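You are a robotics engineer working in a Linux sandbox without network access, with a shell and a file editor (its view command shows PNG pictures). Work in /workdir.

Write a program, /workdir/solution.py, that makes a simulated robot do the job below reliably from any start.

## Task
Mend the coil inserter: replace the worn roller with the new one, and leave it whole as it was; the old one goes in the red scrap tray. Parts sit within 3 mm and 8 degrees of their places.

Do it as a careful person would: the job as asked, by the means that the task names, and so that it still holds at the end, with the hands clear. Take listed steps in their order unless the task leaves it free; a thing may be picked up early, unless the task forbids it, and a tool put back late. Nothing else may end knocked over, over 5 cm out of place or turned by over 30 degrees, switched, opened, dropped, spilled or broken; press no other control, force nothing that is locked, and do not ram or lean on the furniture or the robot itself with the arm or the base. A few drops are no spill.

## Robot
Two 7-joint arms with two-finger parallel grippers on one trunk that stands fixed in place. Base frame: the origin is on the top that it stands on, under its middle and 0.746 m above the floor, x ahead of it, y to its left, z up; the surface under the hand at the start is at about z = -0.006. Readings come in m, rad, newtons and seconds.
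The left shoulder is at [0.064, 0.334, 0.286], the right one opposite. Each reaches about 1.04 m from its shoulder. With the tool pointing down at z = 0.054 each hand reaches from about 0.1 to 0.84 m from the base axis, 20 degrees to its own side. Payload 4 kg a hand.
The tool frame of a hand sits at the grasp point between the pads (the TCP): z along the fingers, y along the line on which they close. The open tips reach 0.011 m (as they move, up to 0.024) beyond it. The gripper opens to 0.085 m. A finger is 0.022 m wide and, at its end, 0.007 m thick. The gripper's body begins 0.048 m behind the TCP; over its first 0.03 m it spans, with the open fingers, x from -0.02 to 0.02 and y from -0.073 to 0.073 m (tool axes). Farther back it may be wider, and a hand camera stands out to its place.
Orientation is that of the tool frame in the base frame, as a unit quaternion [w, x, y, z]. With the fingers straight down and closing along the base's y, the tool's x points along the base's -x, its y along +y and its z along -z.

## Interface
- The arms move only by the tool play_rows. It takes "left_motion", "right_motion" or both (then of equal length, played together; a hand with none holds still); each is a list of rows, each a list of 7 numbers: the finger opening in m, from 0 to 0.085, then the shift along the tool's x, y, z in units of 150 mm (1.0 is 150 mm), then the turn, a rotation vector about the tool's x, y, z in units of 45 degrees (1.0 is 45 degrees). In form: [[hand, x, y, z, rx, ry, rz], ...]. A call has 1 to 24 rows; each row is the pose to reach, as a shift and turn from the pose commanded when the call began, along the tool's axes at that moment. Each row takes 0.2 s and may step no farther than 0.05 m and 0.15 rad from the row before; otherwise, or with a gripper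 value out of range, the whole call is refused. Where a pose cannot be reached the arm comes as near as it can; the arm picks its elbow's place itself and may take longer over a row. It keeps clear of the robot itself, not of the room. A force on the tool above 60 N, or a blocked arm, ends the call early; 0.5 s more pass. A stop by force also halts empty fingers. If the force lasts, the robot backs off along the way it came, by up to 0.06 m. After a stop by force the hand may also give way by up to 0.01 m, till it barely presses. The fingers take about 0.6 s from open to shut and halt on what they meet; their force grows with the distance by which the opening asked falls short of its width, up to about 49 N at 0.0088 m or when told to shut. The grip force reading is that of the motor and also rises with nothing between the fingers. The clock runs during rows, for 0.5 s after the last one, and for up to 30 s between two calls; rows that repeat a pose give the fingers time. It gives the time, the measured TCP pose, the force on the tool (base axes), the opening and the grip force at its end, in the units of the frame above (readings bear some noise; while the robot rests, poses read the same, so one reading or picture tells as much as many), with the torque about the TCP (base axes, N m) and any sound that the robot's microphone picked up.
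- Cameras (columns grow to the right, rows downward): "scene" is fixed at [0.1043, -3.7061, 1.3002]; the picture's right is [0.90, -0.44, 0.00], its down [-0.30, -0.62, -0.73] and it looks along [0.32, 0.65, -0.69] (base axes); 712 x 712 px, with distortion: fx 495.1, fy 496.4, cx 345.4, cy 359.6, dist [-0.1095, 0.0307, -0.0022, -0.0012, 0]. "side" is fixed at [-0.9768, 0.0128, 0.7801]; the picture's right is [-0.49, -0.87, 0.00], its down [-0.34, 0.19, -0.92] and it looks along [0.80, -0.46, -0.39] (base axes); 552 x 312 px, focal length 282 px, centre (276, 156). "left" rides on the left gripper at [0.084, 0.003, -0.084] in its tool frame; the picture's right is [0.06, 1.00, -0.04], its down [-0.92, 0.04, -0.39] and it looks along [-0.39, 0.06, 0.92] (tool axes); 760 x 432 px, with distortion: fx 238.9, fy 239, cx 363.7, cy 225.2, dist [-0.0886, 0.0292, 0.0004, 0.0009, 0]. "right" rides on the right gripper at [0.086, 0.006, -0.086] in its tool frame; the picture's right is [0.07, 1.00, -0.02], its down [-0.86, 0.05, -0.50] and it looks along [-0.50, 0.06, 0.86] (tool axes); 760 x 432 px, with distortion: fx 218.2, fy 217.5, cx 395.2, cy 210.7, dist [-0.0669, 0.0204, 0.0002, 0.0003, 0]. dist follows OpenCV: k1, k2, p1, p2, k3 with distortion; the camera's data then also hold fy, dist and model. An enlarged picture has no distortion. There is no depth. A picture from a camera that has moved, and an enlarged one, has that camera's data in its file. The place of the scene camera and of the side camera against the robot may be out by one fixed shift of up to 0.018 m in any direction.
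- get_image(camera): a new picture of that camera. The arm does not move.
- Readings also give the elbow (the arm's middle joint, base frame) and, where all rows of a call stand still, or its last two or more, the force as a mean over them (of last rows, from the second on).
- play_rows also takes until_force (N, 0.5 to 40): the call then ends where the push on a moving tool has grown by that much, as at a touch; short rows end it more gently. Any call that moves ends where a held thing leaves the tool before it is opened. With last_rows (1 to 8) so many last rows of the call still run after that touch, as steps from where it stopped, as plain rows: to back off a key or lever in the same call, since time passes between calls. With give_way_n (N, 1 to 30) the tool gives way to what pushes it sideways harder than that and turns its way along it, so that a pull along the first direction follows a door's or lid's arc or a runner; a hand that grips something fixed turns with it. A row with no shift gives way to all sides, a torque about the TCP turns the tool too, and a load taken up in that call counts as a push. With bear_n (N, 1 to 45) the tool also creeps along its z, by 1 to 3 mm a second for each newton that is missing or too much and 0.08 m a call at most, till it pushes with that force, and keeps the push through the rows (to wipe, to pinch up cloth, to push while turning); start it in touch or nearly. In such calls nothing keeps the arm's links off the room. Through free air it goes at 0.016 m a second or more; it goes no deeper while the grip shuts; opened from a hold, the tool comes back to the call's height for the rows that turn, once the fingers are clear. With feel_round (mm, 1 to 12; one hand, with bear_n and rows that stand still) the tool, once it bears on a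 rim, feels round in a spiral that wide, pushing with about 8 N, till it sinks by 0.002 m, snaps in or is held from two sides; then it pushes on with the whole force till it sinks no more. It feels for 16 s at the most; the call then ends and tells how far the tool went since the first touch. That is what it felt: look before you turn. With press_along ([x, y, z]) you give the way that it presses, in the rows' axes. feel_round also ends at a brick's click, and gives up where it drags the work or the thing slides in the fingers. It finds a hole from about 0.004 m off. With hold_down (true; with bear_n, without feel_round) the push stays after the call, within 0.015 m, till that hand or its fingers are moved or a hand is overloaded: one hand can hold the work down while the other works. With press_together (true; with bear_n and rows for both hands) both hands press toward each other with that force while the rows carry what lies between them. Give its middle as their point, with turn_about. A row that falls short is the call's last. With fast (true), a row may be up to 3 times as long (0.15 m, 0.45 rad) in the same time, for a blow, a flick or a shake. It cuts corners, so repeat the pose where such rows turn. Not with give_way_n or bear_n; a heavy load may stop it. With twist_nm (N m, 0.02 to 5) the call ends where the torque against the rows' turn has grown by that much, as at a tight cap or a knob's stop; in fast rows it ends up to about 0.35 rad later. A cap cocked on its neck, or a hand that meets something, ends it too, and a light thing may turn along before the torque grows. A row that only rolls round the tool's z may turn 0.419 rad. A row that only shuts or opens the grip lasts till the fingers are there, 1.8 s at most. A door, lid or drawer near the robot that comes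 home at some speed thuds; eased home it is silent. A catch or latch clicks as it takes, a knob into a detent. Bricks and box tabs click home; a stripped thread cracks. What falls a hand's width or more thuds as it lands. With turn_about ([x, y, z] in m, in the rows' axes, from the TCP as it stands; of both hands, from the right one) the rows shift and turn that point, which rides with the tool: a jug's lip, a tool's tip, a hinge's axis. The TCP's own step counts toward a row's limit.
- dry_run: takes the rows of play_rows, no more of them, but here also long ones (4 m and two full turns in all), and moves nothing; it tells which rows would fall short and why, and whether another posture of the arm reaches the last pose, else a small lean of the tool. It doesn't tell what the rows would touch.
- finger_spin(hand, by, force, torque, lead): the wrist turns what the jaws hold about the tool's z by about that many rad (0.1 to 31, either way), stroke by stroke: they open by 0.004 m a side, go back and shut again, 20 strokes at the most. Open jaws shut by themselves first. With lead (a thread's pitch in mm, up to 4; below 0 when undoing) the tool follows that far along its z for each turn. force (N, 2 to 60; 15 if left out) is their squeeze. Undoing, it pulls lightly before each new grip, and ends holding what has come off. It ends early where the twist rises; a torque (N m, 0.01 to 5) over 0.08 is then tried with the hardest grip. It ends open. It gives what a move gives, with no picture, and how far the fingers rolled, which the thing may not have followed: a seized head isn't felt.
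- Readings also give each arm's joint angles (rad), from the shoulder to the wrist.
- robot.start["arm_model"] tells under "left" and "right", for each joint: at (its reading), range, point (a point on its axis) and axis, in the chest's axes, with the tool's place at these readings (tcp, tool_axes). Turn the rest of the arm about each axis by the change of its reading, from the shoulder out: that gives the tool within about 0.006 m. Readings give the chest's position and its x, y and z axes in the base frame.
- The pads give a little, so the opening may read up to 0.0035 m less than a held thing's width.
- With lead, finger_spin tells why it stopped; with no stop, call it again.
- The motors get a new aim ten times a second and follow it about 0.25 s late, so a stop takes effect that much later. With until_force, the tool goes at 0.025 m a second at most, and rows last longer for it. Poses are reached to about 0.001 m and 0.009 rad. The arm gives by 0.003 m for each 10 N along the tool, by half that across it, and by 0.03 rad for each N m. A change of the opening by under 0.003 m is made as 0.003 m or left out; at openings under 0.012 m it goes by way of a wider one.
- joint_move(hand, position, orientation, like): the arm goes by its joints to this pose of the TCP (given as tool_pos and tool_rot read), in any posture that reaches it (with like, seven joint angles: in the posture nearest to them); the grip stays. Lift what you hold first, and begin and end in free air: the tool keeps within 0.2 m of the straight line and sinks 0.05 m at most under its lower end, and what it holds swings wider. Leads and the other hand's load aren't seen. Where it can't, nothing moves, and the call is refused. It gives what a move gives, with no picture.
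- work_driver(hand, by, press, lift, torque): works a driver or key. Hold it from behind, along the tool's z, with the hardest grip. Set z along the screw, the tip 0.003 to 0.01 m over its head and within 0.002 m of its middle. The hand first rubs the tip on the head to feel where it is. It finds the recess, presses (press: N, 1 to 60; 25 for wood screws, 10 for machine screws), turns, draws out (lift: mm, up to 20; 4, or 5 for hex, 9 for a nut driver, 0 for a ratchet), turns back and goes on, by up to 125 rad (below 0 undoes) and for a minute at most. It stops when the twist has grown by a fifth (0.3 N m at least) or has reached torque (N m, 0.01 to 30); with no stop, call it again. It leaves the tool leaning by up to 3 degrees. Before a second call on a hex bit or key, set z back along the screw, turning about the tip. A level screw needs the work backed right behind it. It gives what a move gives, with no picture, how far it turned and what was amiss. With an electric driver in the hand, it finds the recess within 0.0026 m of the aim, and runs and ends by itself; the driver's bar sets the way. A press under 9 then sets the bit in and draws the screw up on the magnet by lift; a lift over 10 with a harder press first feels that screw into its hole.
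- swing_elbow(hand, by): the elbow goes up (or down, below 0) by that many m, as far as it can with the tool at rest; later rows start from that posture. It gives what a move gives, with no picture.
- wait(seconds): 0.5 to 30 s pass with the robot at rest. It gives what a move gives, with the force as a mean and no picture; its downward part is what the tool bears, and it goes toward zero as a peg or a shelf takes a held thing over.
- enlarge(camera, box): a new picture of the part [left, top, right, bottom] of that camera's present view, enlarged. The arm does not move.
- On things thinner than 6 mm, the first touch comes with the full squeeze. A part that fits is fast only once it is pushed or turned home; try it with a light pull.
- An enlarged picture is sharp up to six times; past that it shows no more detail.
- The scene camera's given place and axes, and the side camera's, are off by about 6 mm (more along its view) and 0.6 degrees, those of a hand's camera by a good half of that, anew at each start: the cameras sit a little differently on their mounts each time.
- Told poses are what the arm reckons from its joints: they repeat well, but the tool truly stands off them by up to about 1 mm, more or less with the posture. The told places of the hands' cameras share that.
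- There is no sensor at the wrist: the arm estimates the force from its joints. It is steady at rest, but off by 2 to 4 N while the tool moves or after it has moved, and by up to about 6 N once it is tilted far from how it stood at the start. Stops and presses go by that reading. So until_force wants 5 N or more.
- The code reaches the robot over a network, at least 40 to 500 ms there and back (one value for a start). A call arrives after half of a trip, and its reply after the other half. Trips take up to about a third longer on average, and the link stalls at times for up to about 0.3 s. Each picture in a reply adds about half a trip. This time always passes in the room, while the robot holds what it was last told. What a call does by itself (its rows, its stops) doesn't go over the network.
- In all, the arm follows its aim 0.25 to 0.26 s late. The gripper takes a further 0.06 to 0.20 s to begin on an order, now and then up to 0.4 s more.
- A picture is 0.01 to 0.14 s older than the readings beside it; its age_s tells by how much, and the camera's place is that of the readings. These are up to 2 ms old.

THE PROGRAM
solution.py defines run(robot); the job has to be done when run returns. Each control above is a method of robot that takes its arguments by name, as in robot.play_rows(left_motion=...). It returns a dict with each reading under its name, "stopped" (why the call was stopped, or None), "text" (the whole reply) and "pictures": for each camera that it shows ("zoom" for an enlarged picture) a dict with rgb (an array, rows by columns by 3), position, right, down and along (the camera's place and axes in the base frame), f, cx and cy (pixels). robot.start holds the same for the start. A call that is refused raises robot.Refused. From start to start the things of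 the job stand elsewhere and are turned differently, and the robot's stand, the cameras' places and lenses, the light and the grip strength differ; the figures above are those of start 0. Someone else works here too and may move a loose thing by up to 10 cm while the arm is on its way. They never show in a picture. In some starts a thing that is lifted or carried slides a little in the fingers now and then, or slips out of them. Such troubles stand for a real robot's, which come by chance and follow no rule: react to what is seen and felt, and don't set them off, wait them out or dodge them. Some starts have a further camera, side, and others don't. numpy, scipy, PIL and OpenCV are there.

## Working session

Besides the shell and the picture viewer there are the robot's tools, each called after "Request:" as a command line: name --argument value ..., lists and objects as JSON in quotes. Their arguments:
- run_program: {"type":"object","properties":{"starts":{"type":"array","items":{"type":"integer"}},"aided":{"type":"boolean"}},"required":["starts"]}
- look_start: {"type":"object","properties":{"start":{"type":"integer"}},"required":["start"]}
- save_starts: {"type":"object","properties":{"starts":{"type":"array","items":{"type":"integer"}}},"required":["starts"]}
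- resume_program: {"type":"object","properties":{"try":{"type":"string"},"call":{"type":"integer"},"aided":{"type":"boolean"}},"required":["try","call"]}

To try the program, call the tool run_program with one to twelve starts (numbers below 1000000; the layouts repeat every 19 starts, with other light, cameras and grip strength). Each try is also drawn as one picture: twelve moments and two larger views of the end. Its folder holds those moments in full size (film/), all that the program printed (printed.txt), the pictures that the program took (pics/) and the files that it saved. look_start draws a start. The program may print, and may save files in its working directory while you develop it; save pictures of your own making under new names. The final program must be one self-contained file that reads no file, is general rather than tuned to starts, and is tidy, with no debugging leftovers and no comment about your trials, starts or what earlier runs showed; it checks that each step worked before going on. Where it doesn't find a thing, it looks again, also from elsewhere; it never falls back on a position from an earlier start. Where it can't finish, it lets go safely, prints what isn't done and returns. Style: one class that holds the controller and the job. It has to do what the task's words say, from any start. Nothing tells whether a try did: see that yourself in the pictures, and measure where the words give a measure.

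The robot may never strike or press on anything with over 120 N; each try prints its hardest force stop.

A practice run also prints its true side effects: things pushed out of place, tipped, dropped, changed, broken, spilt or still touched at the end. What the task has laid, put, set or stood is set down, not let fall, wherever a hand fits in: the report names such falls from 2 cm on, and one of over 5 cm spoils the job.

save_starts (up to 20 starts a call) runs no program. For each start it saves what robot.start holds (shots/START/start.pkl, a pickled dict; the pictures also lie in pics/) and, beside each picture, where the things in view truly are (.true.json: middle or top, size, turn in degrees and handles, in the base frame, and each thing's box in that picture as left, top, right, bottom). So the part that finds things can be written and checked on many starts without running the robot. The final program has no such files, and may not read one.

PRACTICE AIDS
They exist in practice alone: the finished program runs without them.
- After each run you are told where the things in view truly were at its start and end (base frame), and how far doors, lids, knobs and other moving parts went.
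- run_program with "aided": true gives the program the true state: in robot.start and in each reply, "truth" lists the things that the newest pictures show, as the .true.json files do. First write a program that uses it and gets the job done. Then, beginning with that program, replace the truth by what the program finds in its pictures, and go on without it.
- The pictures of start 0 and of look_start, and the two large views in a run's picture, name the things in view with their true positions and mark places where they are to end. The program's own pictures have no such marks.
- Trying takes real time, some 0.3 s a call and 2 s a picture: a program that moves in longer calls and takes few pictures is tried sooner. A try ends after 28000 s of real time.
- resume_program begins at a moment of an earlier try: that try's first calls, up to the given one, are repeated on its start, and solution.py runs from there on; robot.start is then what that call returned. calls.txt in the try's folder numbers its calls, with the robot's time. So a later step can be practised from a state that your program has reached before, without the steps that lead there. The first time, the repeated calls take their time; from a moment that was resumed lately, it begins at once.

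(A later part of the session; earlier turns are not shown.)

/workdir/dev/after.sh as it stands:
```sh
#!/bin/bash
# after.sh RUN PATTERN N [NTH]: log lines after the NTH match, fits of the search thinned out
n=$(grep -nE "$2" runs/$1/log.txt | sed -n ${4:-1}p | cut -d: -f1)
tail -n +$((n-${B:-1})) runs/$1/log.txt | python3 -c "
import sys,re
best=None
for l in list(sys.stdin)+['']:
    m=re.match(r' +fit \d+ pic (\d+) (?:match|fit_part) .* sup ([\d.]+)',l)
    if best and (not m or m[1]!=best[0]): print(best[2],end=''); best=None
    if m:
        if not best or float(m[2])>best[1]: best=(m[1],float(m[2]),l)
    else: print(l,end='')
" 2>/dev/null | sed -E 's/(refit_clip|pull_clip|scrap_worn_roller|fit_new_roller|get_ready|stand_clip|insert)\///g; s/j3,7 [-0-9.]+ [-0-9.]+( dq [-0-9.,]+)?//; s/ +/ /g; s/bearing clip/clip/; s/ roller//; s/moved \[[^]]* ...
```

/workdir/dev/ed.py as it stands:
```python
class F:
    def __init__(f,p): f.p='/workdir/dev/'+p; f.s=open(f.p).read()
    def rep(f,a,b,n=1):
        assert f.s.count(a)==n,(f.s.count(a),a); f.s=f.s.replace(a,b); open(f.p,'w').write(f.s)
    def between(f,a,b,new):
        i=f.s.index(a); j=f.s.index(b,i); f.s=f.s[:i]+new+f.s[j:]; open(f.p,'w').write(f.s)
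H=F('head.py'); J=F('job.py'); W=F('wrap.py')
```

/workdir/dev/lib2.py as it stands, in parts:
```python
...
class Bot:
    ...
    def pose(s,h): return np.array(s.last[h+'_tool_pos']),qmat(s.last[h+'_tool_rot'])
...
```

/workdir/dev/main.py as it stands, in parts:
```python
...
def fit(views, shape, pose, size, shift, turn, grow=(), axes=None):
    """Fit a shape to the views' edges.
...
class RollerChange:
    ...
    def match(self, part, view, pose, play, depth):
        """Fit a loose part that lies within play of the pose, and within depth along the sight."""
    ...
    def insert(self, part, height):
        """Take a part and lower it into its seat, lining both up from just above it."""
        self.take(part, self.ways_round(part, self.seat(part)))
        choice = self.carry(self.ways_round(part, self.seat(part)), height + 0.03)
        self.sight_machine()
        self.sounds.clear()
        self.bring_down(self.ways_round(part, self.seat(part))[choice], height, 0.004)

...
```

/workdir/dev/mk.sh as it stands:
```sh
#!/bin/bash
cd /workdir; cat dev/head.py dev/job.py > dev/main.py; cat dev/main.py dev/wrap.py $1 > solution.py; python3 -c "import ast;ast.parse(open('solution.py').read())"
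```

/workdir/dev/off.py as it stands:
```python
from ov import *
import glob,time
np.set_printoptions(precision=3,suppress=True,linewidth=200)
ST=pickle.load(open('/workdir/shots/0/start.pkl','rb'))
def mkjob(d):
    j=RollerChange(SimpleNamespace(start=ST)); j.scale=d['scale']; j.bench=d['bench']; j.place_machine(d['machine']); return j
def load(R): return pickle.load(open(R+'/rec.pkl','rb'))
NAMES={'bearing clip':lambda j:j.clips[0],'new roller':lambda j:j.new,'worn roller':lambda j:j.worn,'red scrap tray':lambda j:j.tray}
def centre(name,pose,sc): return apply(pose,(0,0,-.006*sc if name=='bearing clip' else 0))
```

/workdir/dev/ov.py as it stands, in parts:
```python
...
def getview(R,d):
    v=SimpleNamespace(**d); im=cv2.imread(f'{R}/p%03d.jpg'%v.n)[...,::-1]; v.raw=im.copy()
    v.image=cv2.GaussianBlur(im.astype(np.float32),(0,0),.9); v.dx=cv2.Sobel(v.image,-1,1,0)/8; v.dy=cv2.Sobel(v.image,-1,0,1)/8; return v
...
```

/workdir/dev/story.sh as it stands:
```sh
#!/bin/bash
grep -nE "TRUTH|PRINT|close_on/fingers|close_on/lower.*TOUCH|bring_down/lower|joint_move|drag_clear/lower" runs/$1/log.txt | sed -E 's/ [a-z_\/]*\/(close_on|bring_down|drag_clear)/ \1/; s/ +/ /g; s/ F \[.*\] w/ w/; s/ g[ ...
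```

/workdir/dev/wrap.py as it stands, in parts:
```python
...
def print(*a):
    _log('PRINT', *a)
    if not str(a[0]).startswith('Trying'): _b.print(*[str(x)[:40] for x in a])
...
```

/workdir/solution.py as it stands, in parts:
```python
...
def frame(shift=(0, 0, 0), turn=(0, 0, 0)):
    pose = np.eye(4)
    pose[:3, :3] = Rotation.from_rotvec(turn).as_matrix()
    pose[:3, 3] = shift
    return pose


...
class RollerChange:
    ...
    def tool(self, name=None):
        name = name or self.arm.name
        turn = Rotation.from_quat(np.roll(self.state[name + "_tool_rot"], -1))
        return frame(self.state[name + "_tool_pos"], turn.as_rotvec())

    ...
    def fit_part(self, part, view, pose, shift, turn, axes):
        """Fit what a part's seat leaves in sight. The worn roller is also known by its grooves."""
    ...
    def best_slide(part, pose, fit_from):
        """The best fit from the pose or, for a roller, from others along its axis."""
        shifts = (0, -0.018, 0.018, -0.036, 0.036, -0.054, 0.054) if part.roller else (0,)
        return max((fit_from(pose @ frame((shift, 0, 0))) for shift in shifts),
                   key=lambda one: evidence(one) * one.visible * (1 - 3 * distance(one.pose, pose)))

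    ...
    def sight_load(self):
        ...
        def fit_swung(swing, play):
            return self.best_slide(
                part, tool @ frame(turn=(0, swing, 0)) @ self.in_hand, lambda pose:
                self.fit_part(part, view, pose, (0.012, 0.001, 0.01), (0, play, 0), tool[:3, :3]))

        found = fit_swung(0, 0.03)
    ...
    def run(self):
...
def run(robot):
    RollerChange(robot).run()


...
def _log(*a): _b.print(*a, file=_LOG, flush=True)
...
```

```bash
cd /workdir; dev/story.sh 027_start135 | cut -c1-130; B=10 W=170 dev/after.sh 027_start135 "missed" 14
```

```text
65:34 close_on/fingers l [0.3269, -0.0799, 0.0989] [135 0 0] w 0.0335
71:39 bring_down/lower l [0.2645, -0.153, 0.0312] [135 0 -1] w 0.0335
75: TRUTH clip [0.264, -0.153, 0.005] -45.0 0
82:50 close_on/fingers l [0.4392, -0.1933, 0.0986] [135 0 0] w 0.0335
88:55 bring_down/lower l [0.3453, -0.234, 0.0311] [135 0 0] w 0.0335
92: TRUTH clip [0.345, -0.234, 0.005] -45.0 0
99:65 close_on/fingers r [0.3819, -0.1364, 0.0725] [135 0 0] w 0.0335
115:72 bring_down/lower r [0.4593, -0.3445, 0.0317] [-154 0 0] w 0.0335
120: TRUTH worn roller [0.458, -0.341, 0.013] 26.0 11
140:84 close_on/fingers l [0.104, -0.1146, 0.0264] [73 0 0] w 0.0335
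164:91 bring_down/lower l [0.3829, -0.1361, 0.0715] [135 2 0] w 0.0335
168: TRUTH new roller [0.383, -0.136, 0.054] 135.0 11
180:100 close_on/fingers l [0.2641, -0.153, 0.0313] [135 0 0] w 0.0
181:101 close_on/fingers l [0.264, -0.153, 0.0312] [135 0 0] w 0.0425
182:PRINT the fingers missed the clip
185: TRUTH clip [0.252, -0.074, 0.0] -49.0 90
226:114 close_on/fingers l [0.2576, -0.0784, 0.0205] [130 0 0] w 0.0335
234:120 bring_down/lower l [0.2658, -0.2739, 0.0206] [-136 0 0] w 0.0335
238: TRUTH clip [0.261, -0.279, 0.0] 44.0 90
245:131 close_on/fingers l [0.2771, -0.2637, 0.0195] [-136 0 -36] w 0.0335
255:139 bring_down/lower l [0.4462, -0.4546, 0.0268] [89 0 55] w 0.0335
259: TRUTH clip [0.446, -0.475, 0.005] -91.0 0
260: TRUTH clip [0.345, -0.234, 0.005] -45.0 0
270:152 close_on/fingers r [0.4433, -0.474, 0.0304] [-90 0 0] w 0.0341
282:161 bring_down/lower r [0.325, -0.0794, 0.0995] [-46 0 -1] w 0.0341
286: TRUTH clip [0.327, -0.08, 0.074] -46.0 0
304:182 close_on/fingers l [0.3475, -0.2335, 0.0308] [135 0 0] w 0.0341
314:189 bring_down/lower l [0.4408, -0.1942, 0.0998] [135 0 0] w 0.0341
318: TRUTH clip [0.439, -0.193, 0.074] -45.0 0
332:PRINT The new roller is in, both clips are home and the worn roller is in the tray.
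 fit 91 pic 30 fit_part new sup 0.68 vis 0.90 [0.3586 -0.1113 0.055 ] 0.1deg ERR [-24.4 24.7 1. ]
96 153s take/travel l [0.2627, -0.153, 0.1112] [135 0 0] F [2 0 1] w 0.0425 g0 
 fit 95 pic 31 fit_part clip sup 0.99 vis 1.00 [0.2655 -0.1539 0.0144] 0.5deg ERR [1.5 -0.9 3.8]
98 154s take/close_on/travel l [0.2636, -0.1532, 0.066] [135 0 0] F [1 0 0] w 0.0425 g0 
99 157s take/close_on/lower l [0.2641, -0.1529, 0.0311] [135 0 0] F [1 0 1] w 0.0425 g0 
100 158s take/close_on/fingers l [0.2641, -0.153, 0.0313] [135 0 0] F [1 0 1] w 0.0 g34 
101 160s take/close_on/fingers l [0.264, -0.153, 0.0312] [135 0 0] F [1 0 1] w 0.0425 g0 
PRINT Trying again: the fingers missed the clip
102 163s back_off/rise l [0.2634, -0.1534, 0.1593] [135 0 0] F [1 0 1] w 0.0425 g0 
103 164s locate/hover/travel l [0.2654, -0.1533, 0.2243] [120 0 0] F [-1 0 1] w 0.0853 g0 
 TRUTH clip [0.252, -0.074, 0.0] -49.0 90
 fit 116 pic 33 fit_part clip sup 0.99 vis 1.00 [0.2563 -0.0804 0.0041] 14.7deg ERR [0.7 -2.2 4.1]
106 168s locate/hover/travel l [0.2564, -0.0789, 0.2238] [150 0 0] F [0 0 0] w 0.0853 g0 
 fit 120 pic 34 fit_part clip sup 0.98 vis 1.00 [0.2567 -0.0792 0.0041] 0.7deg ERR [1.1 -0.9 4. ]
```

```bash
cd /workdir; cat > dev/chk.py <<'E'
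import sys,re,numpy as np
for R in sys.argv[1:]:
    T={}; low={}
    L=open(R+'/log.txt').read().split('\n')
    for l in L:
        m=re.match(r' +TRUTH (.*) (\[.*\]) (\S+) (\S+)',l)
        if m: T.setdefault(m[1],[]).append((np.array(eval(m[2])),float(m[3])))
    t0,t1=T['red scrap tray'][0],T['red scrap tray'][-1]; w=T['worn roller'][-1]
    o=(w[0]-t1[0])*1e3; mv=np.linalg.norm(t1[0]-t0[0])*1e3
    pr=[re.sub('Trying again: (the )?|bearing | of the fingers| has| roller','',l[6:]) for l in L if l.startswith('PRINT') and 'new roller is in' not in l]
    print(R.split('start')[1],'OK' if any('new roller is in' in l for l in L) else 'FAIL','worn off %.0f dz %.0f'%(np.hypot(*o[:2]),o[2]) if np.hypot(*o[:2])>8 or o[2]>11 else '','tray %.0f mm %.0f deg'%(mv,t1[1]-t0[1]) if mv>3 else '','; '.join(pr)[:260])
E
python3 dev/chk.py runs/027*; dev/mk.sh
```

```text
124 OK   
127 OK   
135 OK   fingers missed the clip
```

Request:
run_program --starts '[136,137,138,139,140,141,142,143,144,145,146,147]' --aided true

```text
start 136: the program ran to its end; ended at 249 s after 169 calls; force stops 0; side effects: none; picture: runs/029_start136/film.png
truly, at the start (base frame, m): new roller middle [0.169, -0.001, 0.015], turned -174.0 degrees; bearing clip middle [0.321, -0.022, 0.08], turned -89.0 degrees; bearing clip middle [0.324, -0.184, 0.08], turned -89.0 degrees; worn roller middle [0.322, -0.103, 0.061], turned -89.0 degrees; scrap tray top [0.283, -0.341, 0.002], turned -88.0 degrees; banded greyboard pack middle [0.523, -0.571, 0.025], turned -97.0 degrees; banded greyboard pack middle [0.523, -0.567, 0.007], turned -94.0 degrees; roller leaflet middle [0.585, -0.145, 0.138], turned -88.0 degrees; red scrap tray middle [0.283, -0.341, 0.013], turned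 -88.0 degrees
truly, at the end (base frame, m): new roller middle [0.323, -0.102, 0.061], turned -89.0 degrees; bearing clip middle [0.321, -0.022, 0.08], turned -89.0 degrees; bearing clip middle [0.324, -0.184, 0.08], turned -89.0 degrees; worn roller middle [0.281, -0.339, 0.019], turned -178.0 degrees; scrap tray top [0.283, -0.341, 0.002], turned -88.0 degrees; punched pocket notebook middle [0.281, 0.602, 0.047], turned 1.0 degrees; red scrap tray middle [0.283, -0.341, 0.013], turned -88.0 degrees
The new roller is in, both clips are hom

start 137: the program ran to its end; ended at 317 s after 169 calls; force stops 0; side effects: none; picture: runs/029_start137/film.png
truly, at the start (base frame, m): new roller middle [0.241, 0.007, 0.014], turned -99.0 degrees; bearing clip middle [0.328, 0.035, 0.081], turned -80.0 degrees; bearing clip middle [0.358, -0.129, 0.081], turned -80.0 degrees; worn roller middle [0.343, -0.047, 0.061], turned -80.0 degrees; scrap tray top [0.338, -0.303, 0.001], turned -77.0 degrees; roller leaflet middle [0.602, 0.009, 0.137], turned -79.0 degrees; red scrap tray middle [0.338, -0.303, 0.011], turned -77.0 degrees; green binding disc middle [0.304, 0.327, 0.016], turned 10.0 degrees; red binding disc middle [0.265, 0.32, 0.016], turned 10.0 degrees; banded greyboard pack middle [0.652, -0.508, 0.024], turned -29.0 degrees; blue binding disc middle [0.227, 0.313, 0.016], turned 10.0 degrees; banded greyboard pack middle [0.649, -0.506, 0.006], turned -25.0 degrees; yellow binding disc middle [0.188, 0.306, 0.016], turned 10.0 degrees
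truly, at the end (base frame, m): new roller middle [0.343, -0.046, 0.061], turned -80.0 degrees; bearing clip middle [0.328, 0.035, 0.081], turned -80.0 degrees; bearing clip middle [0.358, -0.129, 0.081], turned -79.0 degrees; worn roller middle [0.338, -0.304, 0.018], turned -167.0 degrees; scrap tray top [0.338, -0.303, 0.001], turned -77.0 degrees; punched pocket notebook middle [0.187, 0.641, 0.048], turned 10.0 degrees
The new roller is in, both clips are hom

start 138: the program ran to its end; ended at 254 s after 172 calls; force stops 0; side effects: none; picture: runs/029_start138/film.png
truly, at the start (base frame, m): new roller middle [0.427, 0.1, 0.016], turned 128.0 degrees; bearing clip middle [0.353, -0.042, 0.08], turned -97.0 degrees; bearing clip middle [0.334, -0.198, 0.08], turned -97.0 degrees; worn roller middle [0.343, -0.12, 0.061], turned -97.0 degrees; scrap tray top [0.274, -0.301, 0.003], turned -91.0 degrees; roller leaflet middle [0.588, -0.179, 0.129], turned -98.0 degrees; red scrap tray middle [0.274, -0.301, 0.013], turned -91.0 degrees; green binding disc middle [0.421, 0.249, 0.021], turned -7.0 degrees; banded greyboard pack middle [0.487, -0.589, 0.027], turned -110.0 degrees; banded greyboard pack middle [0.488, -0.586, 0.009], turned -106.0 degrees; red binding disc middle [0.378, 0.254, 0.021], turned -7.0 degrees; blue binding disc middle [0.336, 0.259, 0.021], turned -7.0 degrees; disc binding leaflet middle [0.668, 0.384, 0.129], turned -97.0 degrees; yellow binding disc middle [0.293, 0.264, 0.021], turned -7.0 degrees
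truly, at the end (base frame, m): new roller middle [0.343, -0.119, 0.061], turned 83.0 degrees; bearing clip middle [0.353, -0.042, 0.08], turned -97.0 degrees; bearing clip middle [0.334, -0.198, 0.08], turned -97.0 degrees; worn roller middle [0.27, -0.299, 0.02], turned 179.0 degrees; scrap tray top [0.274, -0.301, 0.003], turned -91.0 degrees; punched pocket notebook middle [0.397, 0.583, 0.056], turned -7.0 degrees
The new roller is in, both clips are hom

start 139: the program ran to its end; ended at 254 s after 180 calls; force stops 0; side effects: none; picture: runs/029_start139/film.png
truly, at the start (base frame, m): new roller middle [0.401, 0.199, 0.016], turned -23.0 degrees; bearing clip middle [0.331, 0.021, 0.081], turned -87.0 degrees; bearing clip middle [0.341, -0.14, 0.081], turned -87.0 degrees; worn roller middle [0.336, -0.06, 0.062], turned -87.0 degrees; scrap tray top [0.286, -0.222, 0.003], turned -93.0 degrees; roller leaflet middle [0.564, -0.09, 0.133], turned -88.0 degrees; banded greyboard pack middle [0.551, -0.488, 0.027], turned -87.0 degrees; red scrap tray middle [0.286, -0.222, 0.014], turned -93.0 degrees; banded greyboard pack middle [0.551, -0.484, 0.008], turned -83.0 degrees; green binding disc middle [0.339, 0.316, 0.018], turned 3.0 degrees; red binding disc middle [0.301, 0.314, 0.018], turned 3.0 degrees; blue binding disc middle [0.263, 0.311, 0.018], turned 3.0 degrees; yellow binding disc middle [0.226, 0.309, 0.018], turned 3.0 degrees
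truly, at the end (base frame, m): new roller middle [0.335, -0.06, 0.062], turned -87.0 degrees; bearing clip middle [0.331, 0.021, 0.081], turned -87.0 degrees; bearing clip middle [0.341, -0.14, 0.081], turned -86.0 degrees; worn roller middle [0.287, -0.225, 0.02], turned -3.0 degrees; scrap tray top [0.287, -0.222, 0.003], turned -94.0 degrees; punched pocket notebook middle [0.262, 0.642, 0.048], turned 3.0 degrees; yellow binding disc middle [0.226, 0.309, 0.018], turned 3.0 degrees; blue binding disc middle [0.263, 0.311, 0.018], turned 3.0 degrees
The new roller is in, both clips are hom

start 140: the program ran to its end; ended at 265 s after 173 calls; force stops 0; side effects: none; picture: runs/029_start140/film.png
truly, at the start (base frame, m): new roller middle [0.253, 0.011, 0.013], turned -79.0 degrees; bearing clip middle [0.346, 0.02, 0.077], turned -88.0 degrees; bearing clip middle [0.352, -0.141, 0.077], turned -88.0 degrees; worn roller middle [0.349, -0.06, 0.058], turned -88.0 degrees; scrap tray top [0.301, -0.284, -0.001], turned -75.0 degrees; roller leaflet middle [0.567, 0.025, 0.135], turned -91.0 degrees; red scrap tray middle [0.301, -0.284, 0.009], turned -75.0 degrees; green binding disc middle [0.36, 0.315, 0.015], turned 2.0 degrees; red binding disc middle [0.322, 0.314, 0.015], turned 2.0 degrees; blue binding disc middle [0.284, 0.312, 0.015], turned 2.0 degrees; yellow binding disc middle [0.245, 0.31, 0.015], turned 2.0 degrees
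truly, at the end (base frame, m): new roller middle [0.349, -0.06, 0.058], turned -88.0 degrees; bearing clip middle [0.346, 0.02, 0.077], turned -87.0 degrees; bearing clip middle [0.352, -0.141, 0.077], turned -87.0 degrees; worn roller middle [0.297, -0.282, 0.016], turned -165.0 degrees; scrap tray top [0.301, -0.284, -0.001], turned -75.0 degrees; punched pocket notebook middle [0.289, 0.643, 0.046], turned 2.0 degrees
The new roller is in, both clips are hom

start 141: the program ran to its end; ended at 261 s after 170 calls; force stops 0; side effects: none; picture: runs/029_start141/film.png
truly, at the start (base frame, m): new roller middle [0.166, 0.07, 0.017], turned -34.0 degrees; bearing clip middle [0.363, 0.023, 0.088], turned -88.0 degrees; bearing clip middle [0.37, -0.154, 0.088], turned -88.0 degrees; worn roller middle [0.366, -0.065, 0.067], turned -88.0 degrees; scrap tray top [0.378, -0.306, 0.002], turned -116.0 degrees; red scrap tray middle [0.378, -0.306, 0.011], turned -116.0 degrees; roller leaflet middle [0.579, 0.044, 0.129], turned -85.0 degrees; banded greyboard pack middle [0.611, -0.547, 0.027], turned -107.0 degrees; banded greyboard pack middle [0.611, -0.543, 0.008], turned -103.0 degrees; red binding disc middle [0.342, 0.31, 0.018], turned 2.0 degrees; green binding disc middle [0.382, 0.311, 0.018], turned 2.0 degrees; blue binding disc middle [0.301, 0.308, 0.018], turned 2.0 degrees; yellow binding disc middle [0.261, 0.306, 0.018], turned 2.0 degrees
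truly, at the end (base frame, m): new roller middle [0.366, -0.066, 0.067], turned -88.0 degrees; bearing clip middle [0.363, 0.023, 0.088], turned -88.0 degrees; bearing clip middle [0.37, -0.154, 0.088], turned -88.0 degrees; worn roller middle [0.38, -0.307, 0.02], turned -26.0 degrees; scrap tray top [0.378, -0.306, 0.002], turned -116.0 degrees; punched pocket notebook middle [0.308, 0.638, 0.051], turned 2.0 degrees
The new roller is in, both clips are hom

start 142: the program ran to its end; ended at 268 s after 172 calls; force stops 0; side effects: none; picture: runs/029_start142/film.png
truly, at the start (base frame, m): new roller middle [0.287, 0.124, 0.02], turned 14.0 degrees; bearing clip middle [0.341, 0.029, 0.082], turned -76.0 degrees; bearing clip middle [0.381, -0.137, 0.082], turned -76.0 degrees; worn roller middle [0.361, -0.054, 0.062], turned -76.0 degrees; scrap tray top [0.331, -0.251, -0.001], turned 96.0 degrees; roller leaflet middle [0.602, 0.029, 0.121], turned -77.0 degrees; red scrap tray middle [0.331, -0.251, 0.009], turned 96.0 degrees; green binding disc middle [0.302, 0.317, 0.016], turned 14.0 degrees; red binding disc middle [0.262, 0.307, 0.016], turned 14.0 degrees; blue binding disc middle [0.223, 0.298, 0.016], turned 14.0 degrees; yellow binding disc middle [0.184, 0.288, 0.016], turned 14.0 degrees; banded greyboard pack middle [0.692, -0.481, 0.022], turned -77.0 degrees
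truly, at the end (base frame, m): new roller middle [0.36, -0.053, 0.062], turned 104.0 degrees; bearing clip middle [0.341, 0.029, 0.082], turned -76.0 degrees; bearing clip middle [0.381, -0.137, 0.082], turned -76.0 degrees; worn roller middle [0.333, -0.253, 0.017], turned 5.0 degrees; scrap tray top [0.331, -0.251, -0.001], turned 96.0 degrees
The new roller is in, both clips are hom

start 143: the program ran to its end; ended at 234 s after 161 calls; force stops 0; side effects: none; picture: runs/029_start143/film.png
truly, at the start (base frame, m): new roller middle [0.151, 0.045, 0.017], turned 40.0 degrees; bearing clip middle [0.245, -0.019, 0.076], turned -50.0 degrees; bearing clip middle [0.348, -0.143, 0.076], turned -50.0 degrees; worn roller middle [0.297, -0.081, 0.057], turned -50.0 degrees; scrap tray top [0.373, -0.256, -0.002], turned -70.0 degrees; roller leaflet middle [0.435, 0.111, 0.129], turned -51.0 degrees; red scrap tray middle [0.373, -0.256, 0.008], turned -70.0 degrees; banded greyboard pack middle [0.747, -0.255, 0.019], turned -51.0 degrees; banded greyboard pack middle [0.744, -0.252, 0.002], turned -48.0 degrees
truly, at the end (base frame, m): new roller middle [0.296, -0.079, 0.057], turned -50.0 degrees; bearing clip middle [0.245, -0.019, 0.076], turned -50.0 degrees; bearing clip middle [0.348, -0.143, 0.076], turned -50.0 degrees; worn roller middle [0.373, -0.253, 0.015], turned 21.0 degrees; scrap tray top [0.374, -0.256, -0.002], turned -70.0 degrees; roller leaflet middle [0.435, 0.111, 0.129], turned -51.0 degrees; disc binding leaflet middle [0.152, 0.502, 0.129], turned -50.0 degrees; green binding disc middle [0.079, 0.225, 0.014], turned 40.0 degrees; red binding disc middle [0.048, 0.2, 0.014], turned 40.0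 degrees; blue binding disc middle [0.018, 0.174, 0.014], turned 40.0 degrees; window handle middle [0.532, 0.278, 0.731], turned to 0.0 degrees (shut 0.0, open 90.0)
truly, parts that move: window handle turns from 0 (shut) to 90 (open) degrees: 0 at the start, 0 to 0 on the way, 0 at the end
The new roller is in, both clips are hom

start 144: the program ran to its end; ended at 268 s after 183 calls; force stops 0; side effects: none; picture: runs/029_start144/film.png
truly, at the start (base frame, m): new roller middle [0.206, 0.227, 0.012], turned 17.0 degrees; bearing clip middle [0.293, 0.05, 0.076], turned -77.0 degrees; bearing clip middle [0.33, -0.106, 0.076], turned -77.0 degrees; worn roller middle [0.311, -0.028, 0.057], turned -77.0 degrees; scrap tray top [0.365, -0.227, -0.001], turned -95.0 degrees; red scrap tray middle [0.365, -0.227, 0.009], turned -95.0 degrees; banded greyboard pack middle [0.648, -0.445, 0.021], turned -57.0 degrees; banded greyboard pack middle [0.646, -0.442, 0.004], turned -53.0 degrees; roller leaflet middle [0.567, 0.032, 0.13], turned -77.0 degrees; green binding disc middle [0.25, 0.343, 0.013], turned 13.0 degrees; red binding disc middle [0.214, 0.334, 0.013], turned 13.0 degrees; blue binding disc middle [0.177, 0.325, 0.013], turned 13.0 degrees
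truly, at the end (base frame, m): new roller middle [0.312, -0.029, 0.057], turned 103.0 degrees; bearing clip middle [0.293, 0.05, 0.076], turned -78.0 degrees; bearing clip middle [0.33, -0.106, 0.076], turned -77.0 degrees; worn roller middle [0.366, -0.223, 0.015], turned -6.0 degrees; scrap tray top [0.366, -0.227, -0.001], turned -95.0 degrees; punched pocket notebook middle [0.12, 0.651, 0.044], turned 13.0 degrees; disc binding leaflet middle [0.444, 0.557, 0.13], turned -77.0 degrees; blue binding disc middle [0.177, 0.325, 0.013], turned 13.0 degrees; red binding disc middle [0.214, 0.334, 0.013], turned 13.0 degrees; yellow binding disc middle [0.141, 0.317, 0.013], turned 13.0 degrees; green binding disc middle [0.25, 0.343, 0.013], turned 13.0 degrees
The new roller is in, both clips are hom

start 145: the program ran to its end; ended at 290 s after 175 calls; force stops 0; side effects: none; picture: runs/029_start145/film.png
truly, at the start (base frame, m): new roller middle [0.345, 0.143, 0.017], turned 163.0 degrees; bearing clip middle [0.339, -0.058, 0.082], turned -89.0 degrees; bearing clip middle [0.342, -0.22, 0.082], turned -89.0 degrees; worn roller middle [0.34, -0.139, 0.063], turned -89.0 degrees; scrap tray top [0.328, -0.379, 0.004], turned -96.0 degrees; red scrap tray middle [0.328, -0.379, 0.014], turned -96.0 degrees; roller leaflet middle [0.588, -0.062, 0.136], turned -90.0 degrees; banded greyboard pack middle [0.58, -0.633, 0.025], turned -67.0 degrees; banded greyboard pack middle [0.578, -0.629, 0.008], turned -64.0 degrees; green binding disc middle [0.359, 0.237, 0.019], turned 1.0 degrees; red binding disc middle [0.321, 0.236, 0.019], turned 1.0 degrees; blue binding disc middle [0.284, 0.235, 0.019], turned 1.0 degrees
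truly, at the end (base frame, m): new roller middle [0.341, -0.138, 0.063], turned 91.0 degrees; bearing clip middle [0.339, -0.058, 0.082], turned -89.0 degrees; bearing clip middle [0.342, -0.22, 0.082], turned -89.0 degrees; worn roller middle [0.326, -0.383, 0.021], turned 174.0 degrees; scrap tray top [0.328, -0.379, 0.004], turned -96.0 degrees; punched pocket notebook middle [0.297, 0.566, 0.049], turned 1.0 degrees; red scrap tray middle [0.328, -0.379, 0.014], turned -96.0 degrees
The new roller is in, both clips are hom

start 146: the program ran to its end; ended at 273 s after 164 calls; force stops 0; side effects: none; picture: runs/029_start146/film.png
truly, at the start (base frame, m): new roller middle [0.252, 0.069, 0.015], turned -163.0 degrees; bearing clip middle [0.311, 0.033, 0.083], turned -76.0 degrees; bearing clip middle [0.351, -0.133, 0.083], turned -76.0 degrees; worn roller middle [0.331, -0.05, 0.063], turned -76.0 degrees; scrap tray top [0.332, -0.297, 0.001], turned -91.0 degrees; banded greyboard pack middle [0.63, -0.478, 0.024], turned -64.0 degrees; banded greyboard pack middle [0.628, -0.475, 0.006], turned -60.0 degrees; red scrap tray middle [0.332, -0.297, 0.01], turned -91.0 degrees; roller leaflet middle [0.579, -0.091, 0.129], turned -79.0 degrees; green binding disc middle [0.276, 0.323, 0.018], turned 14.0 degrees; red binding disc middle [0.234, 0.313, 0.018], turned 14.0 degrees; blue binding disc middle [0.192, 0.302, 0.018], turned 14.0 degrees
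truly, at the end (base frame, m): new roller middle [0.331, -0.05, 0.063], turned -77.0 degrees; bearing clip middle [0.311, 0.033, 0.083], turned -76.0 degrees; bearing clip middle [0.351, -0.133, 0.083], turned -76.0 degrees; worn roller middle [0.333, -0.294, 0.018], turned -1.0 degrees; scrap tray top [0.332, -0.297, 0.001], turned -91.0 degrees; disc binding leaflet middle [0.459, 0.537, 0.129], turned -76.0 degrees; blue binding disc middle [0.192, 0.302, 0.018], turned 14.0 degrees; red binding disc middle [0.234, 0.313, 0.018], turned 14.0 degrees; yellow binding disc middle [0.15, 0.292, 0.018], turned 14.0 degrees
The new roller is in, both clips are hom

start 147: the program ran to its end; ended at 347 s after 203 calls; force stops 0; side effects: none; picture: runs/029_start147/film.png
truly, at the start (base frame, m): new roller middle [0.18, 0.016, 0.017], turned -67.0 degrees; bearing clip middle [0.289, 0.028, 0.086], turned -85.0 degrees; bearing clip middle [0.304, -0.144, 0.086], turned -85.0 degrees; worn roller middle [0.297, -0.058, 0.066], turned -85.0 degrees; scrap tray top [0.256, -0.239, 0.003], turned -99.0 degrees; roller leaflet middle [0.55, -0.085, 0.142], turned -84.0 degrees; red scrap tray middle [0.256, -0.239, 0.012], turned -99.0 degrees; window handle middle [0.696, 0.101, 0.735], turned to 0.0 degrees (shut 0.0, open 90.0); banded greyboard pack middle [0.564, -0.472, 0.026], turned -103.0 degrees
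truly, at the end (base frame, m): new roller middle [0.296, -0.058, 0.066], turned -85.0 degrees; bearing clip middle [0.289, 0.028, 0.086], turned -85.0 degrees; bearing clip middle [0.304, -0.144, 0.086], turned -86.0 degrees; worn roller middle [0.257, -0.24, 0.02], turned -9.0 degrees; scrap tray top [0.256, -0.239, 0.003], turned -99.0 degrees; yellow binding disc middle [0.174, 0.309, 0.019], turned 5.0 degrees; blue binding disc middle [0.215, 0.312, 0.019], turned 5.0 degrees; green binding disc middle [0.296, 0.318, 0.019], turned 5.0 degrees
truly, parts that move: window handle turns from 0 (shut) to 90 (open) degrees: 0 at the start, 0 to 0 on the way, 0 at the end
The new roller is in, both clips are hom
```

```bash
cd /workdir; python3 dev/chk.py runs/029*; cat > dev/marg.py <<'E'
import sys,pickle,collections,numpy as np
sys.path.insert(0,'/workdir/dev')
D=collections.defaultdict(list)
for R in sys.argv[1:]:
    rec,views=pickle.load(open(R+'/rec.pkl','rb')); B={}
    for r in rec:
        w=[x for x in r['where'].split('/') if x in('sight_load','check_seated','sight_machine','find_machine','spot_machine','calibrate_camera','sight','take','park_clip','locate')]
        if 'locate' in w or 'spot_machine' in w: continue
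        k=(r['name'],'/'.join(w[-2:] if w[-1]=='sight' else w[-1:]),r['views'][0]['n'])
        B[k]=max(B.get(k,0),r['res']['support'])
    for k,s in B.items(): D[k[:2]].append((round(float(s),2),R.split('start')[1],k[2]))
for k in sorted(D): print(*k,len(D[k]),'med %.2f'%np.median([x[0] for x in D[k]]),*['%.2f@%s:%d'%x for x in sorted(D[k])[:3]])
E
python3 dev/marg.py runs/029*
```

```text
136 OK   
137 OK   
138 OK   
139 OK   
140 OK   
141 OK   
142 OK   
143 OK   
144 OK   
145 OK   
146 OK   
147 OK   worn slipped out
bearing clip check_seated/sight 48 med 0.92 0.81@144:54 0.82@143:48 0.82@144:55
bearing clip park_clip/sight 24 med 0.99 0.93@143:22 0.98@139:26 0.99@136:17
bearing clip sight_load 120 med 0.99 0.60@142:44 0.61@142:46 0.62@142:43
bearing clip take/sight 24 med 0.99 0.93@146:35 0.93@146:42 0.94@143:42
machine find_machine 12 med 0.91 0.79@145:5 0.80@137:5 0.84@144:8
machine sight_machine 72 med 0.95 0.76@142:14 0.77@143:19 0.79@136:19
new roller check_seated/sight 12 med 0.98 0.96@138:35 0.96@146:34 0.96@147:46
new roller sight_load 36 med 0.84 0.77@139:34 0.77@146:31 0.78@138:31
new roller take/sight 12 med 0.86 0.83@139:33 0.84@138:30 0.84@140:33
pads calibrate_camera 30 med 0.90 0.69@144:2 0.70@147:1 0.72@144:1
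red scrap tray sight 24 med 1.00 0.92@140:31 0.92@146:27 0.93@136:27
worn roller sight 12 med 0.84 0.77@144:35 0.80@136:28 0.81@137:28
worn roller sight_load 25 med 0.82 0.72@147:35 0.76@139:28 0.76@146:24
worn roller take/sight 1 med 0.89 0.89@147:34
```

```bash
cd /workdir; grep -nE "pic (42|43|44|46) " runs/029_start142/log.txt | cut -c1-200; python3 dev/ov.py 2 runs/029_start142 $(grep -E "pic (44|46) " runs/029_start142/log.txt | awk '{print $2}')
```

```text
352:    fit 227 pic 42 fit_part bearing clip sup 0.99 vis 1.00 [ 0.2754 -0.1394  0.0194] moved [ 0.2 -0.8  1.5] 0.7deg  ERR [ 0.4 -0.3  3.4]
357:    fit 228 pic 43 fit_part bearing clip sup 0.62 vis 1.00 [ 0.2772 -0.1379  0.0171] moved [-0.2  0.8 -1. ] 0.6deg  ERR [0.3 1.1 1.1]
360:    fit 229 pic 44 fit_part bearing clip sup 0.60 vis 1.00 [ 0.2771 -0.138   0.0408] moved [-0.2 -0.3 -0.3] 0.4deg  ERR [0.1 1.  0.7]
365:    fit 231 pic 46 fit_part bearing clip sup 0.61 vis 1.00 [ 0.3838 -0.1357  0.1388] moved [0.2 0.4 0. ] 0.2deg  ERR [0.8 0.3 0.8]
```

View /workdir/pics/v1.png

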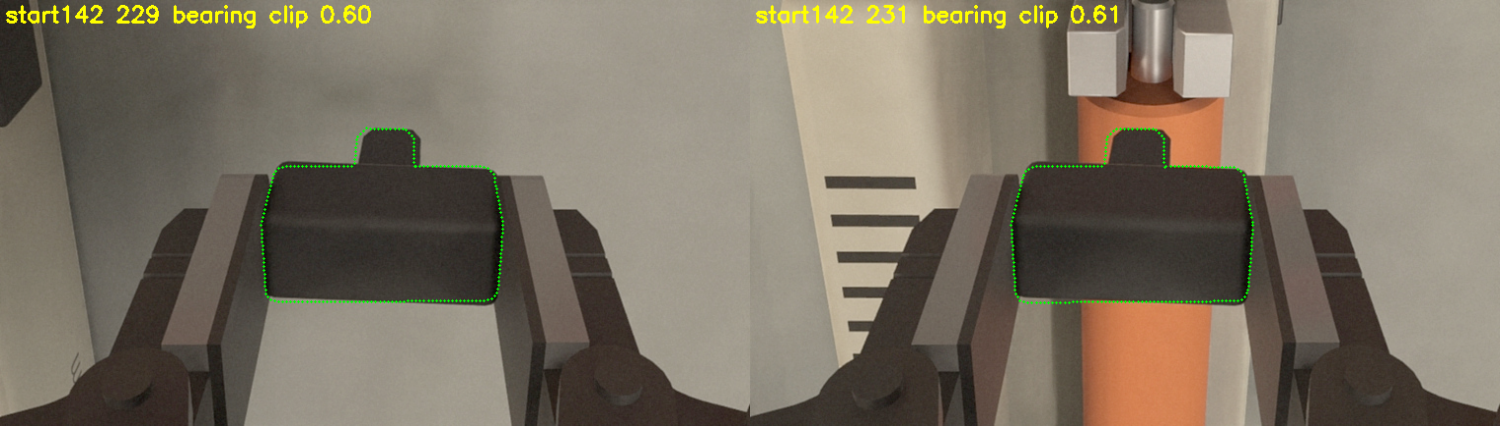

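```bash
cd /workdir/dev; cat > x7.py <<'E'
from off import *
import collections
D=collections.defaultdict(list)
for R in sorted(glob.glob('../runs/02[359]_*')):
    rec,views=load(R); first={}
    for r in rec:
        if 'sight_load' in r['where']: first.setdefault(r['views'][0]['n'],r)
    for n,r in first.items():
        d=views[n]; v=getview(R,r['views'][0]); T=d['tool']
        a=fit([v],r['shape'],r['pose'],r['size'],(.012,.001,.01),(0,.03,0),axes=T[:3,:3])
        b=fit([v],r['shape'],r['pose'],r['size'],(.012,.001,.01),(0,.03,.03),axes=T[:3,:3])
        rv=np.degrees(Rotation.from_matrix(T[:3,:3].T@b.pose[:3,:3]@r['pose'][:3,:3].T@T[:3,:3]).as_rotvec())
        sh=(inv(T)@b.pose-inv(T)@a.pose)[:3,3]*1e3
        D[r['name']].append((a.support,b.support,rv[2],*sh))
for k,L in D.items(): print(k,len(L)); print(np.percentile(np.array(L),[0,2,10,50,90,98,100],axis=0).round(2).T)
E
time python3 x7.py
```

```text
bearing clip 311
[[  0.09   0.6    0.81   0.98   0.99   1.     1.  ]
 [  0.22   0.58   0.87   0.99   0.99   1.     1.  ]
 [ -6.86  -2.14  -0.5   -0.01   0.47   1.1    3.01]
 [ -7.19  -0.04  -0.01   0.     0.09   1.57  14.65]
 [ -0.9   -0.06  -0.02  -0.     0.02   0.05   0.45]
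 [-12.13  -2.7   -0.11  -0.01   0.01   0.03   2.98]]
worn roller 51
[[ 0.6   0.67  0.75  0.85  0.9   0.92  0.93]
 [ 0.69  0.71  0.76  0.86  0.92  0.93  0.94]
 [-0.32 -0.29 -0.2   0.02  0.35  0.55  0.84]
 [-1.9  -0.58 -0.04  0.    0.04  0.36  2.37]
 [-0.36 -0.29 -0.12  0.01  0.13  0.39  0.56]
 [-3.14 -2.13 -0.53 -0.01  0.07  0.17  0.34]]
new roller 85
[[ 0.69  0.72  0.78  0.83  0.89  0.91  0.93]
 [ 0.7   0.76  0.78  0.84  0.89  0.91  0.93]
 [-0.41 -0.32 -0.22 -0.01  0.22  0.48  0.6 ]
 [-0.27 -0.06 -0.03  0.    0.04  0.16  0.22]
 [-0.17 -0.1  -0.06  0.01  0.09  0.13  0.19]
 [-0.99 -0.24 -0.12  0.    0.08  0.26  0.7 ]]
real	0m40.764s
user	1m20.234s
sys	0m0.563s
```

```bash
cd /workdir/dev; cat > /tmp/e.py <<'E'
from ed import *
J.rep('''            return self.best_slide(
                part, tool @ frame(turn=(0, swing, 0)) @ self.in_hand, lambda pose:
                self.fit_part(part, view, pose, (0.012, 0.001, 0.01), (0, play, 0), tool[:3, :3]))
''','''            fit_from = functools.partial(self.fit_part, part, view, shift=(0.012, 0.001, 0.01),
                                         turn=(0, play, 0.03), axes=tool[:3, :3])
            return self.best_slide(part, tool @ frame(turn=(0, swing, 0)) @ self.in_hand, fit_from)
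''')
E
PYTHONPATH=. python3 /tmp/e.py; cat > slide.py <<'E'

def _hook(job):
    rng = np.random.default_rng(int(abs(job.state['left_tool_pos'][0]) * 1e6))
    close, lift, keep = job.close_on, job.lift, {}
    def close_on(part, grasp, width):
        if part.roller and part.name not in keep:
            keep[part.name] = inv(grasp) @ part.pose
            s = rng.choice((-1, 1)); d = rng.uniform(.025, .045); t = rng.uniform(.15, .4)
            print('Trying FORCED SLIDE', s * d, t)
            grasp = grasp @ frame((s * d, 0, .016)) @ frame(turn=(0, -s * t, 0)) @ frame((0, 0, -.016))
        close(part, grasp, width)
    def lift_(part):
        lift(part)
        if keep.get(part.name) is not None:
            _log('real in hand', job.in_hand[:3, 3]); job.in_hand, keep[part.name] = keep[part.name], None
    job.close_on, job.lift = close_on, lift_
    job.run()
E
cd ..; cat dev/mk.sh; dev/mk.sh slide.py; tail -3 solution.py
```

```text
#!/bin/bash
cd /workdir; cat dev/head.py dev/job.py > dev/main.py; cat dev/main.py dev/wrap.py $1 > solution.py; python3 -c "import ast;ast.parse(open('solution.py').read())"
    except Exception: _log(_tb.format_exc()); raise
    finally:
        _pk.dump((_G.rec, _G.views), open('rec.pkl', 'wb')); _log('cpu', _time.process_time())cat: slide.py: No such file or directory
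```

```bash
cd /workdir; dev/mk.sh dev/slide.py; tail -3 solution.py
```

```text
            _log('real in hand', job.in_hand[:3, 3]); job.in_hand, keep[part.name] = keep[part.name], None
    job.close_on, job.lift = close_on, lift_
    job.run()
```

Request:
run_program --starts '[148,149,150,151,152,153]' --aided true

```text
start 148: the program ran to its end; ended at 345 s after 188 calls; force stops 0; side effects: none; picture: runs/030_start148/film.png
truly, at the start (base frame, m): new roller middle [0.231, -0.288, 0.014], turned -71.0 degrees; bearing clip middle [0.315, -0.164, 0.083], turned -87.0 degrees; bearing clip middle [0.325, -0.336, 0.083], turned -87.0 degrees; worn roller middle [0.32, -0.25, 0.063], turned -87.0 degrees; scrap tray top [0.268, -0.452, 0.0], turned -88.0 degrees; roller leaflet middle [0.546, -0.291, 0.121], turned -85.0 degrees; red scrap tray middle [0.268, -0.452, 0.01], turned -88.0 degrees; green binding disc middle [0.333, 0.126, 0.017], turned 3.0 degrees; red binding disc middle [0.29, 0.124, 0.017], turned 3.0 degrees
truly, at the end (base frame, m): new roller middle [0.32, -0.249, 0.063], turned -87.0 degrees; bearing clip middle [0.315, -0.164, 0.083], turned -87.0 degrees; bearing clip middle [0.325, -0.336, 0.083], turned -86.0 degrees; worn roller middle [0.27, -0.458, 0.018], turned -178.0 degrees; scrap tray top [0.268, -0.452, 0.0], turned -88.0 degrees; red scrap tray middle [0.268, -0.452, 0.01], turned -88.0 degrees
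The new roller is in, both clips are hom

start 149: the program ran to its end; ended at 354 s after 179 calls; force stops 0; side effects: none; picture: runs/030_start149/film.png
truly, at the start (base frame, m): new roller middle [0.236, -0.04, 0.013], turned -128.0 degrees; bearing clip middle [0.365, -0.016, 0.076], turned -95.0 degrees; bearing clip middle [0.349, -0.174, 0.076], turned -95.0 degrees; worn roller middle [0.357, -0.095, 0.057], turned -95.0 degrees; scrap tray top [0.34, -0.278, 0.0], turned -127.0 degrees; roller leaflet middle [0.589, -0.123, 0.123], turned -97.0 degrees; banded greyboard pack middle [0.51, -0.615, 0.023], turned -108.0 degrees; banded greyboard pack middle [0.511, -0.612, 0.005], turned -105.0 degrees; red scrap tray middle [0.34, -0.278, 0.009], turned -127.0 degrees; green binding disc middle [0.423, 0.276, 0.016], turned -5.0 degrees; red binding disc middle [0.382, 0.279, 0.016], turned -5.0 degrees; blue binding disc middle [0.341, 0.283, 0.016], turned -5.0 degrees; yellow binding disc middle [0.301, 0.287, 0.016], turned -5.0 degrees; disc binding leaflet middle [0.67, 0.417, 0.123], turned -95.0 degrees
truly, at the end (base frame, m): new roller middle [0.357, -0.096, 0.057], turned -96.0 degrees; bearing clip middle [0.365, -0.016, 0.076], turned -96.0 degrees; bearing clip middle [0.349, -0.174, 0.076], turned -96.0 degrees; worn roller middle [0.342, -0.283, 0.016], turned 143.0 degrees; scrap tray top [0.34, -0.278, 0.0], turned -127.0 degrees; punched pocket notebook middle [0.393, 0.609, 0.049], turned -5.0 degrees
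The new roller is in, both clips are hom

start 150: the program ran to its end; ended at 276 s after 167 calls; force stops 0; side effects: none; picture: runs/030_start150/film.png
truly, at the start (base frame, m): new roller middle [0.288, 0.157, 0.015], turned -153.0 degrees; bearing clip middle [0.331, -0.012, 0.079], turned -81.0 degrees; bearing clip middle [0.355, -0.17, 0.079], turned -81.0 degrees; worn roller middle [0.343, -0.091, 0.06], turned -81.0 degrees; scrap tray top [0.307, -0.344, 0.002], turned -85.0 degrees; roller leaflet middle [0.586, -0.053, 0.131], turned -81.0 degrees; red scrap tray middle [0.307, -0.344, 0.013], turned -85.0 degrees; green binding disc middle [0.32, 0.284, 0.02], turned 9.0 degrees; red binding disc middle [0.278, 0.278, 0.02], turned 9.0 degrees; banded greyboard pack middle [0.611, -0.55, 0.027], turned -44.0 degrees; blue binding disc middle [0.235, 0.271, 0.02], turned 9.0 degrees; banded greyboard pack middle [0.608, -0.548, 0.008], turned -40.0 degrees; yellow binding disc middle [0.193, 0.265, 0.02], turned 9.0 degrees
truly, at the end (base frame, m): new roller middle [0.343, -0.092, 0.06], turned 99.0 degrees; bearing clip middle [0.331, -0.012, 0.079], turned -82.0 degrees; bearing clip middle [0.355, -0.17, 0.079], turned -82.0 degrees; worn roller middle [0.308, -0.341, 0.019], turned 6.0 degrees; scrap tray top [0.307, -0.344, 0.002], turned -84.0 degrees; punched pocket notebook middle [0.207, 0.601, 0.055], turned 9.0 degrees
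The new roller is in, both clips are hom

start 151: the program ran to its end; ended at 267 s after 162 calls; force stops 0; side effects: none; picture: runs/030_start151/film.png
truly, at the start (base frame, m): new roller middle [0.148, 0.069, 0.018], turned 39.0 degrees; bearing clip middle [0.242, 0.003, 0.076], turned -51.0 degrees; bearing clip middle [0.341, -0.12, 0.076], turned -51.0 degrees; worn roller middle [0.291, -0.058, 0.057], turned -51.0 degrees; scrap tray top [0.413, -0.184, 0.0], turned -52.0 degrees; roller leaflet middle [0.494, 0.095, 0.128], turned -49.0 degrees; red scrap tray middle [0.413, -0.184, 0.01], turned -52.0 degrees; banded greyboard pack middle [0.76, -0.337, 0.022], turned -59.0 degrees; banded greyboard pack middle [0.758, -0.333, 0.004], turned -56.0 degrees
truly, at the end (base frame, m): new roller middle [0.291, -0.058, 0.057], turned 129.0 degrees; bearing clip middle [0.242, 0.003, 0.076], turned -51.0 degrees; bearing clip middle [0.341, -0.12, 0.076], turned -51.0 degrees; worn roller middle [0.412, -0.182, 0.016], turned 38.0 degrees; roller leaflet middle [0.494, 0.095, 0.128], turned -49.0 degrees; green binding disc middle [0.077, 0.251, 0.015], turned 39.0 degrees; disc binding leaflet middle [0.156, 0.526, 0.128], turned -51.0 degrees; red binding disc middle [0.047, 0.226, 0.015], turned 39.0 degrees; blue binding disc middle [0.016, 0.201, 0.015], turned 39.0 degrees; window handle middle [0.532, 0.296, 0.732], turned to 0.0 degrees (shut 0.0, open 90.0)
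truly, parts that move: window handle turns from 0 (shut) to 90 (open) degrees: 0 at the start, 0 to 0 on the way, 0 at the end
The new roller is in, both clips are hom

start 152: the program ran to its end; ended at 225 s after 138 calls; force stops 0; side effects: roller new is still touched; picture: runs/030_start152/film.png
truly, at the start (base frame, m): new roller middle [0.176, -0.231, 0.011], turned 147.0 degrees; bearing clip middle [0.248, -0.077, 0.074], turned -57.0 degrees; bearing clip middle [0.335, -0.21, 0.074], turned -57.0 degrees; worn roller middle [0.291, -0.143, 0.055], turned -57.0 degrees; scrap tray top [0.365, -0.34, -0.002], turned -49.0 degrees; roller leaflet middle [0.437, 0.075, 0.119], turned -61.0 degrees; red scrap tray middle [0.365, -0.34, 0.007], turned -49.0 degrees; banded greyboard pack middle [0.752, -0.453, 0.021], turned -67.0 degrees; banded greyboard pack middle [0.751, -0.45, 0.003], turned -64.0 degrees
truly, at the end (base frame, m): new roller middle [0.263, 0.223, 0.327], turned 70.0 degrees; bearing clip middle [0.16, -0.083, 0.007], turned -57.0 degrees; bearing clip middle [0.218, -0.184, 0.007], turned -57.0 degrees; worn roller middle [0.367, -0.338, 0.014], turned 41.0 degrees; scrap tray top [0.365, -0.34, -0.002], turned -49.0 degrees; disc binding leaflet middle [0.214, 0.452, 0.119], turned -57.0 degrees; roller leaflet middle [0.437, 0.075, 0.119], turned -61.0 degrees; green binding disc middle [0.106, 0.184, 0.012], turned 33.0 degrees; red binding disc middle [0.075, 0.163, 0.012], turned 33.0 degrees; blue binding disc middle [0.044, 0.143, 0.012], turned 33.0 degrees
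Stopped: it went wrong too often. Not do fit the new roller; refit the first clip

start 153: the program ran to its end; ended at 282 s after 167 calls; force stops 0; side effects: none; picture: runs/030_start153/film.png
truly, at the start (base frame, m): new roller middle [0.319, 0.153, 0.013], turned 16.0 degrees; bearing clip middle [0.343, -0.039, 0.081], turned -95.0 degrees; bearing clip middle [0.329, -0.208, 0.081], turned -95.0 degrees; worn roller middle [0.336, -0.124, 0.061], turned -95.0 degrees; scrap tray top [0.267, -0.337, -0.001], turned -117.0 degrees; red scrap tray middle [0.267, -0.337, 0.008], turned -117.0 degrees; roller leaflet middle [0.583, -0.225, 0.118], turned -94.0 degrees; green binding disc middle [0.395, 0.248, 0.015], turned -5.0 degrees; red binding disc middle [0.355, 0.251, 0.015], turned -5.0 degrees; blue binding disc middle [0.316, 0.255, 0.015], turned -5.0 degrees; disc binding leaflet middle [0.641, 0.394, 0.118], turned -95.0 degrees; yellow binding disc middle [0.276, 0.258, 0.015], turned -5.0 degrees
truly, at the end (base frame, m): new roller middle [0.335, -0.124, 0.061], turned -95.0 degrees; bearing clip middle [0.343, -0.039, 0.081], turned -95.0 degrees; bearing clip middle [0.329, -0.208, 0.081], turned -95.0 degrees; worn roller middle [0.264, -0.336, 0.016], turned 153.0 degrees; scrap tray top [0.267, -0.338, -0.001], turned -117.0 degrees; punched pocket notebook middle [0.361, 0.581, 0.047], turned -5.0 degrees; red scrap tray middle [0.267, -0.338, 0.008], turned -117.0 degrees
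The new roller is in, both clips are hom
```

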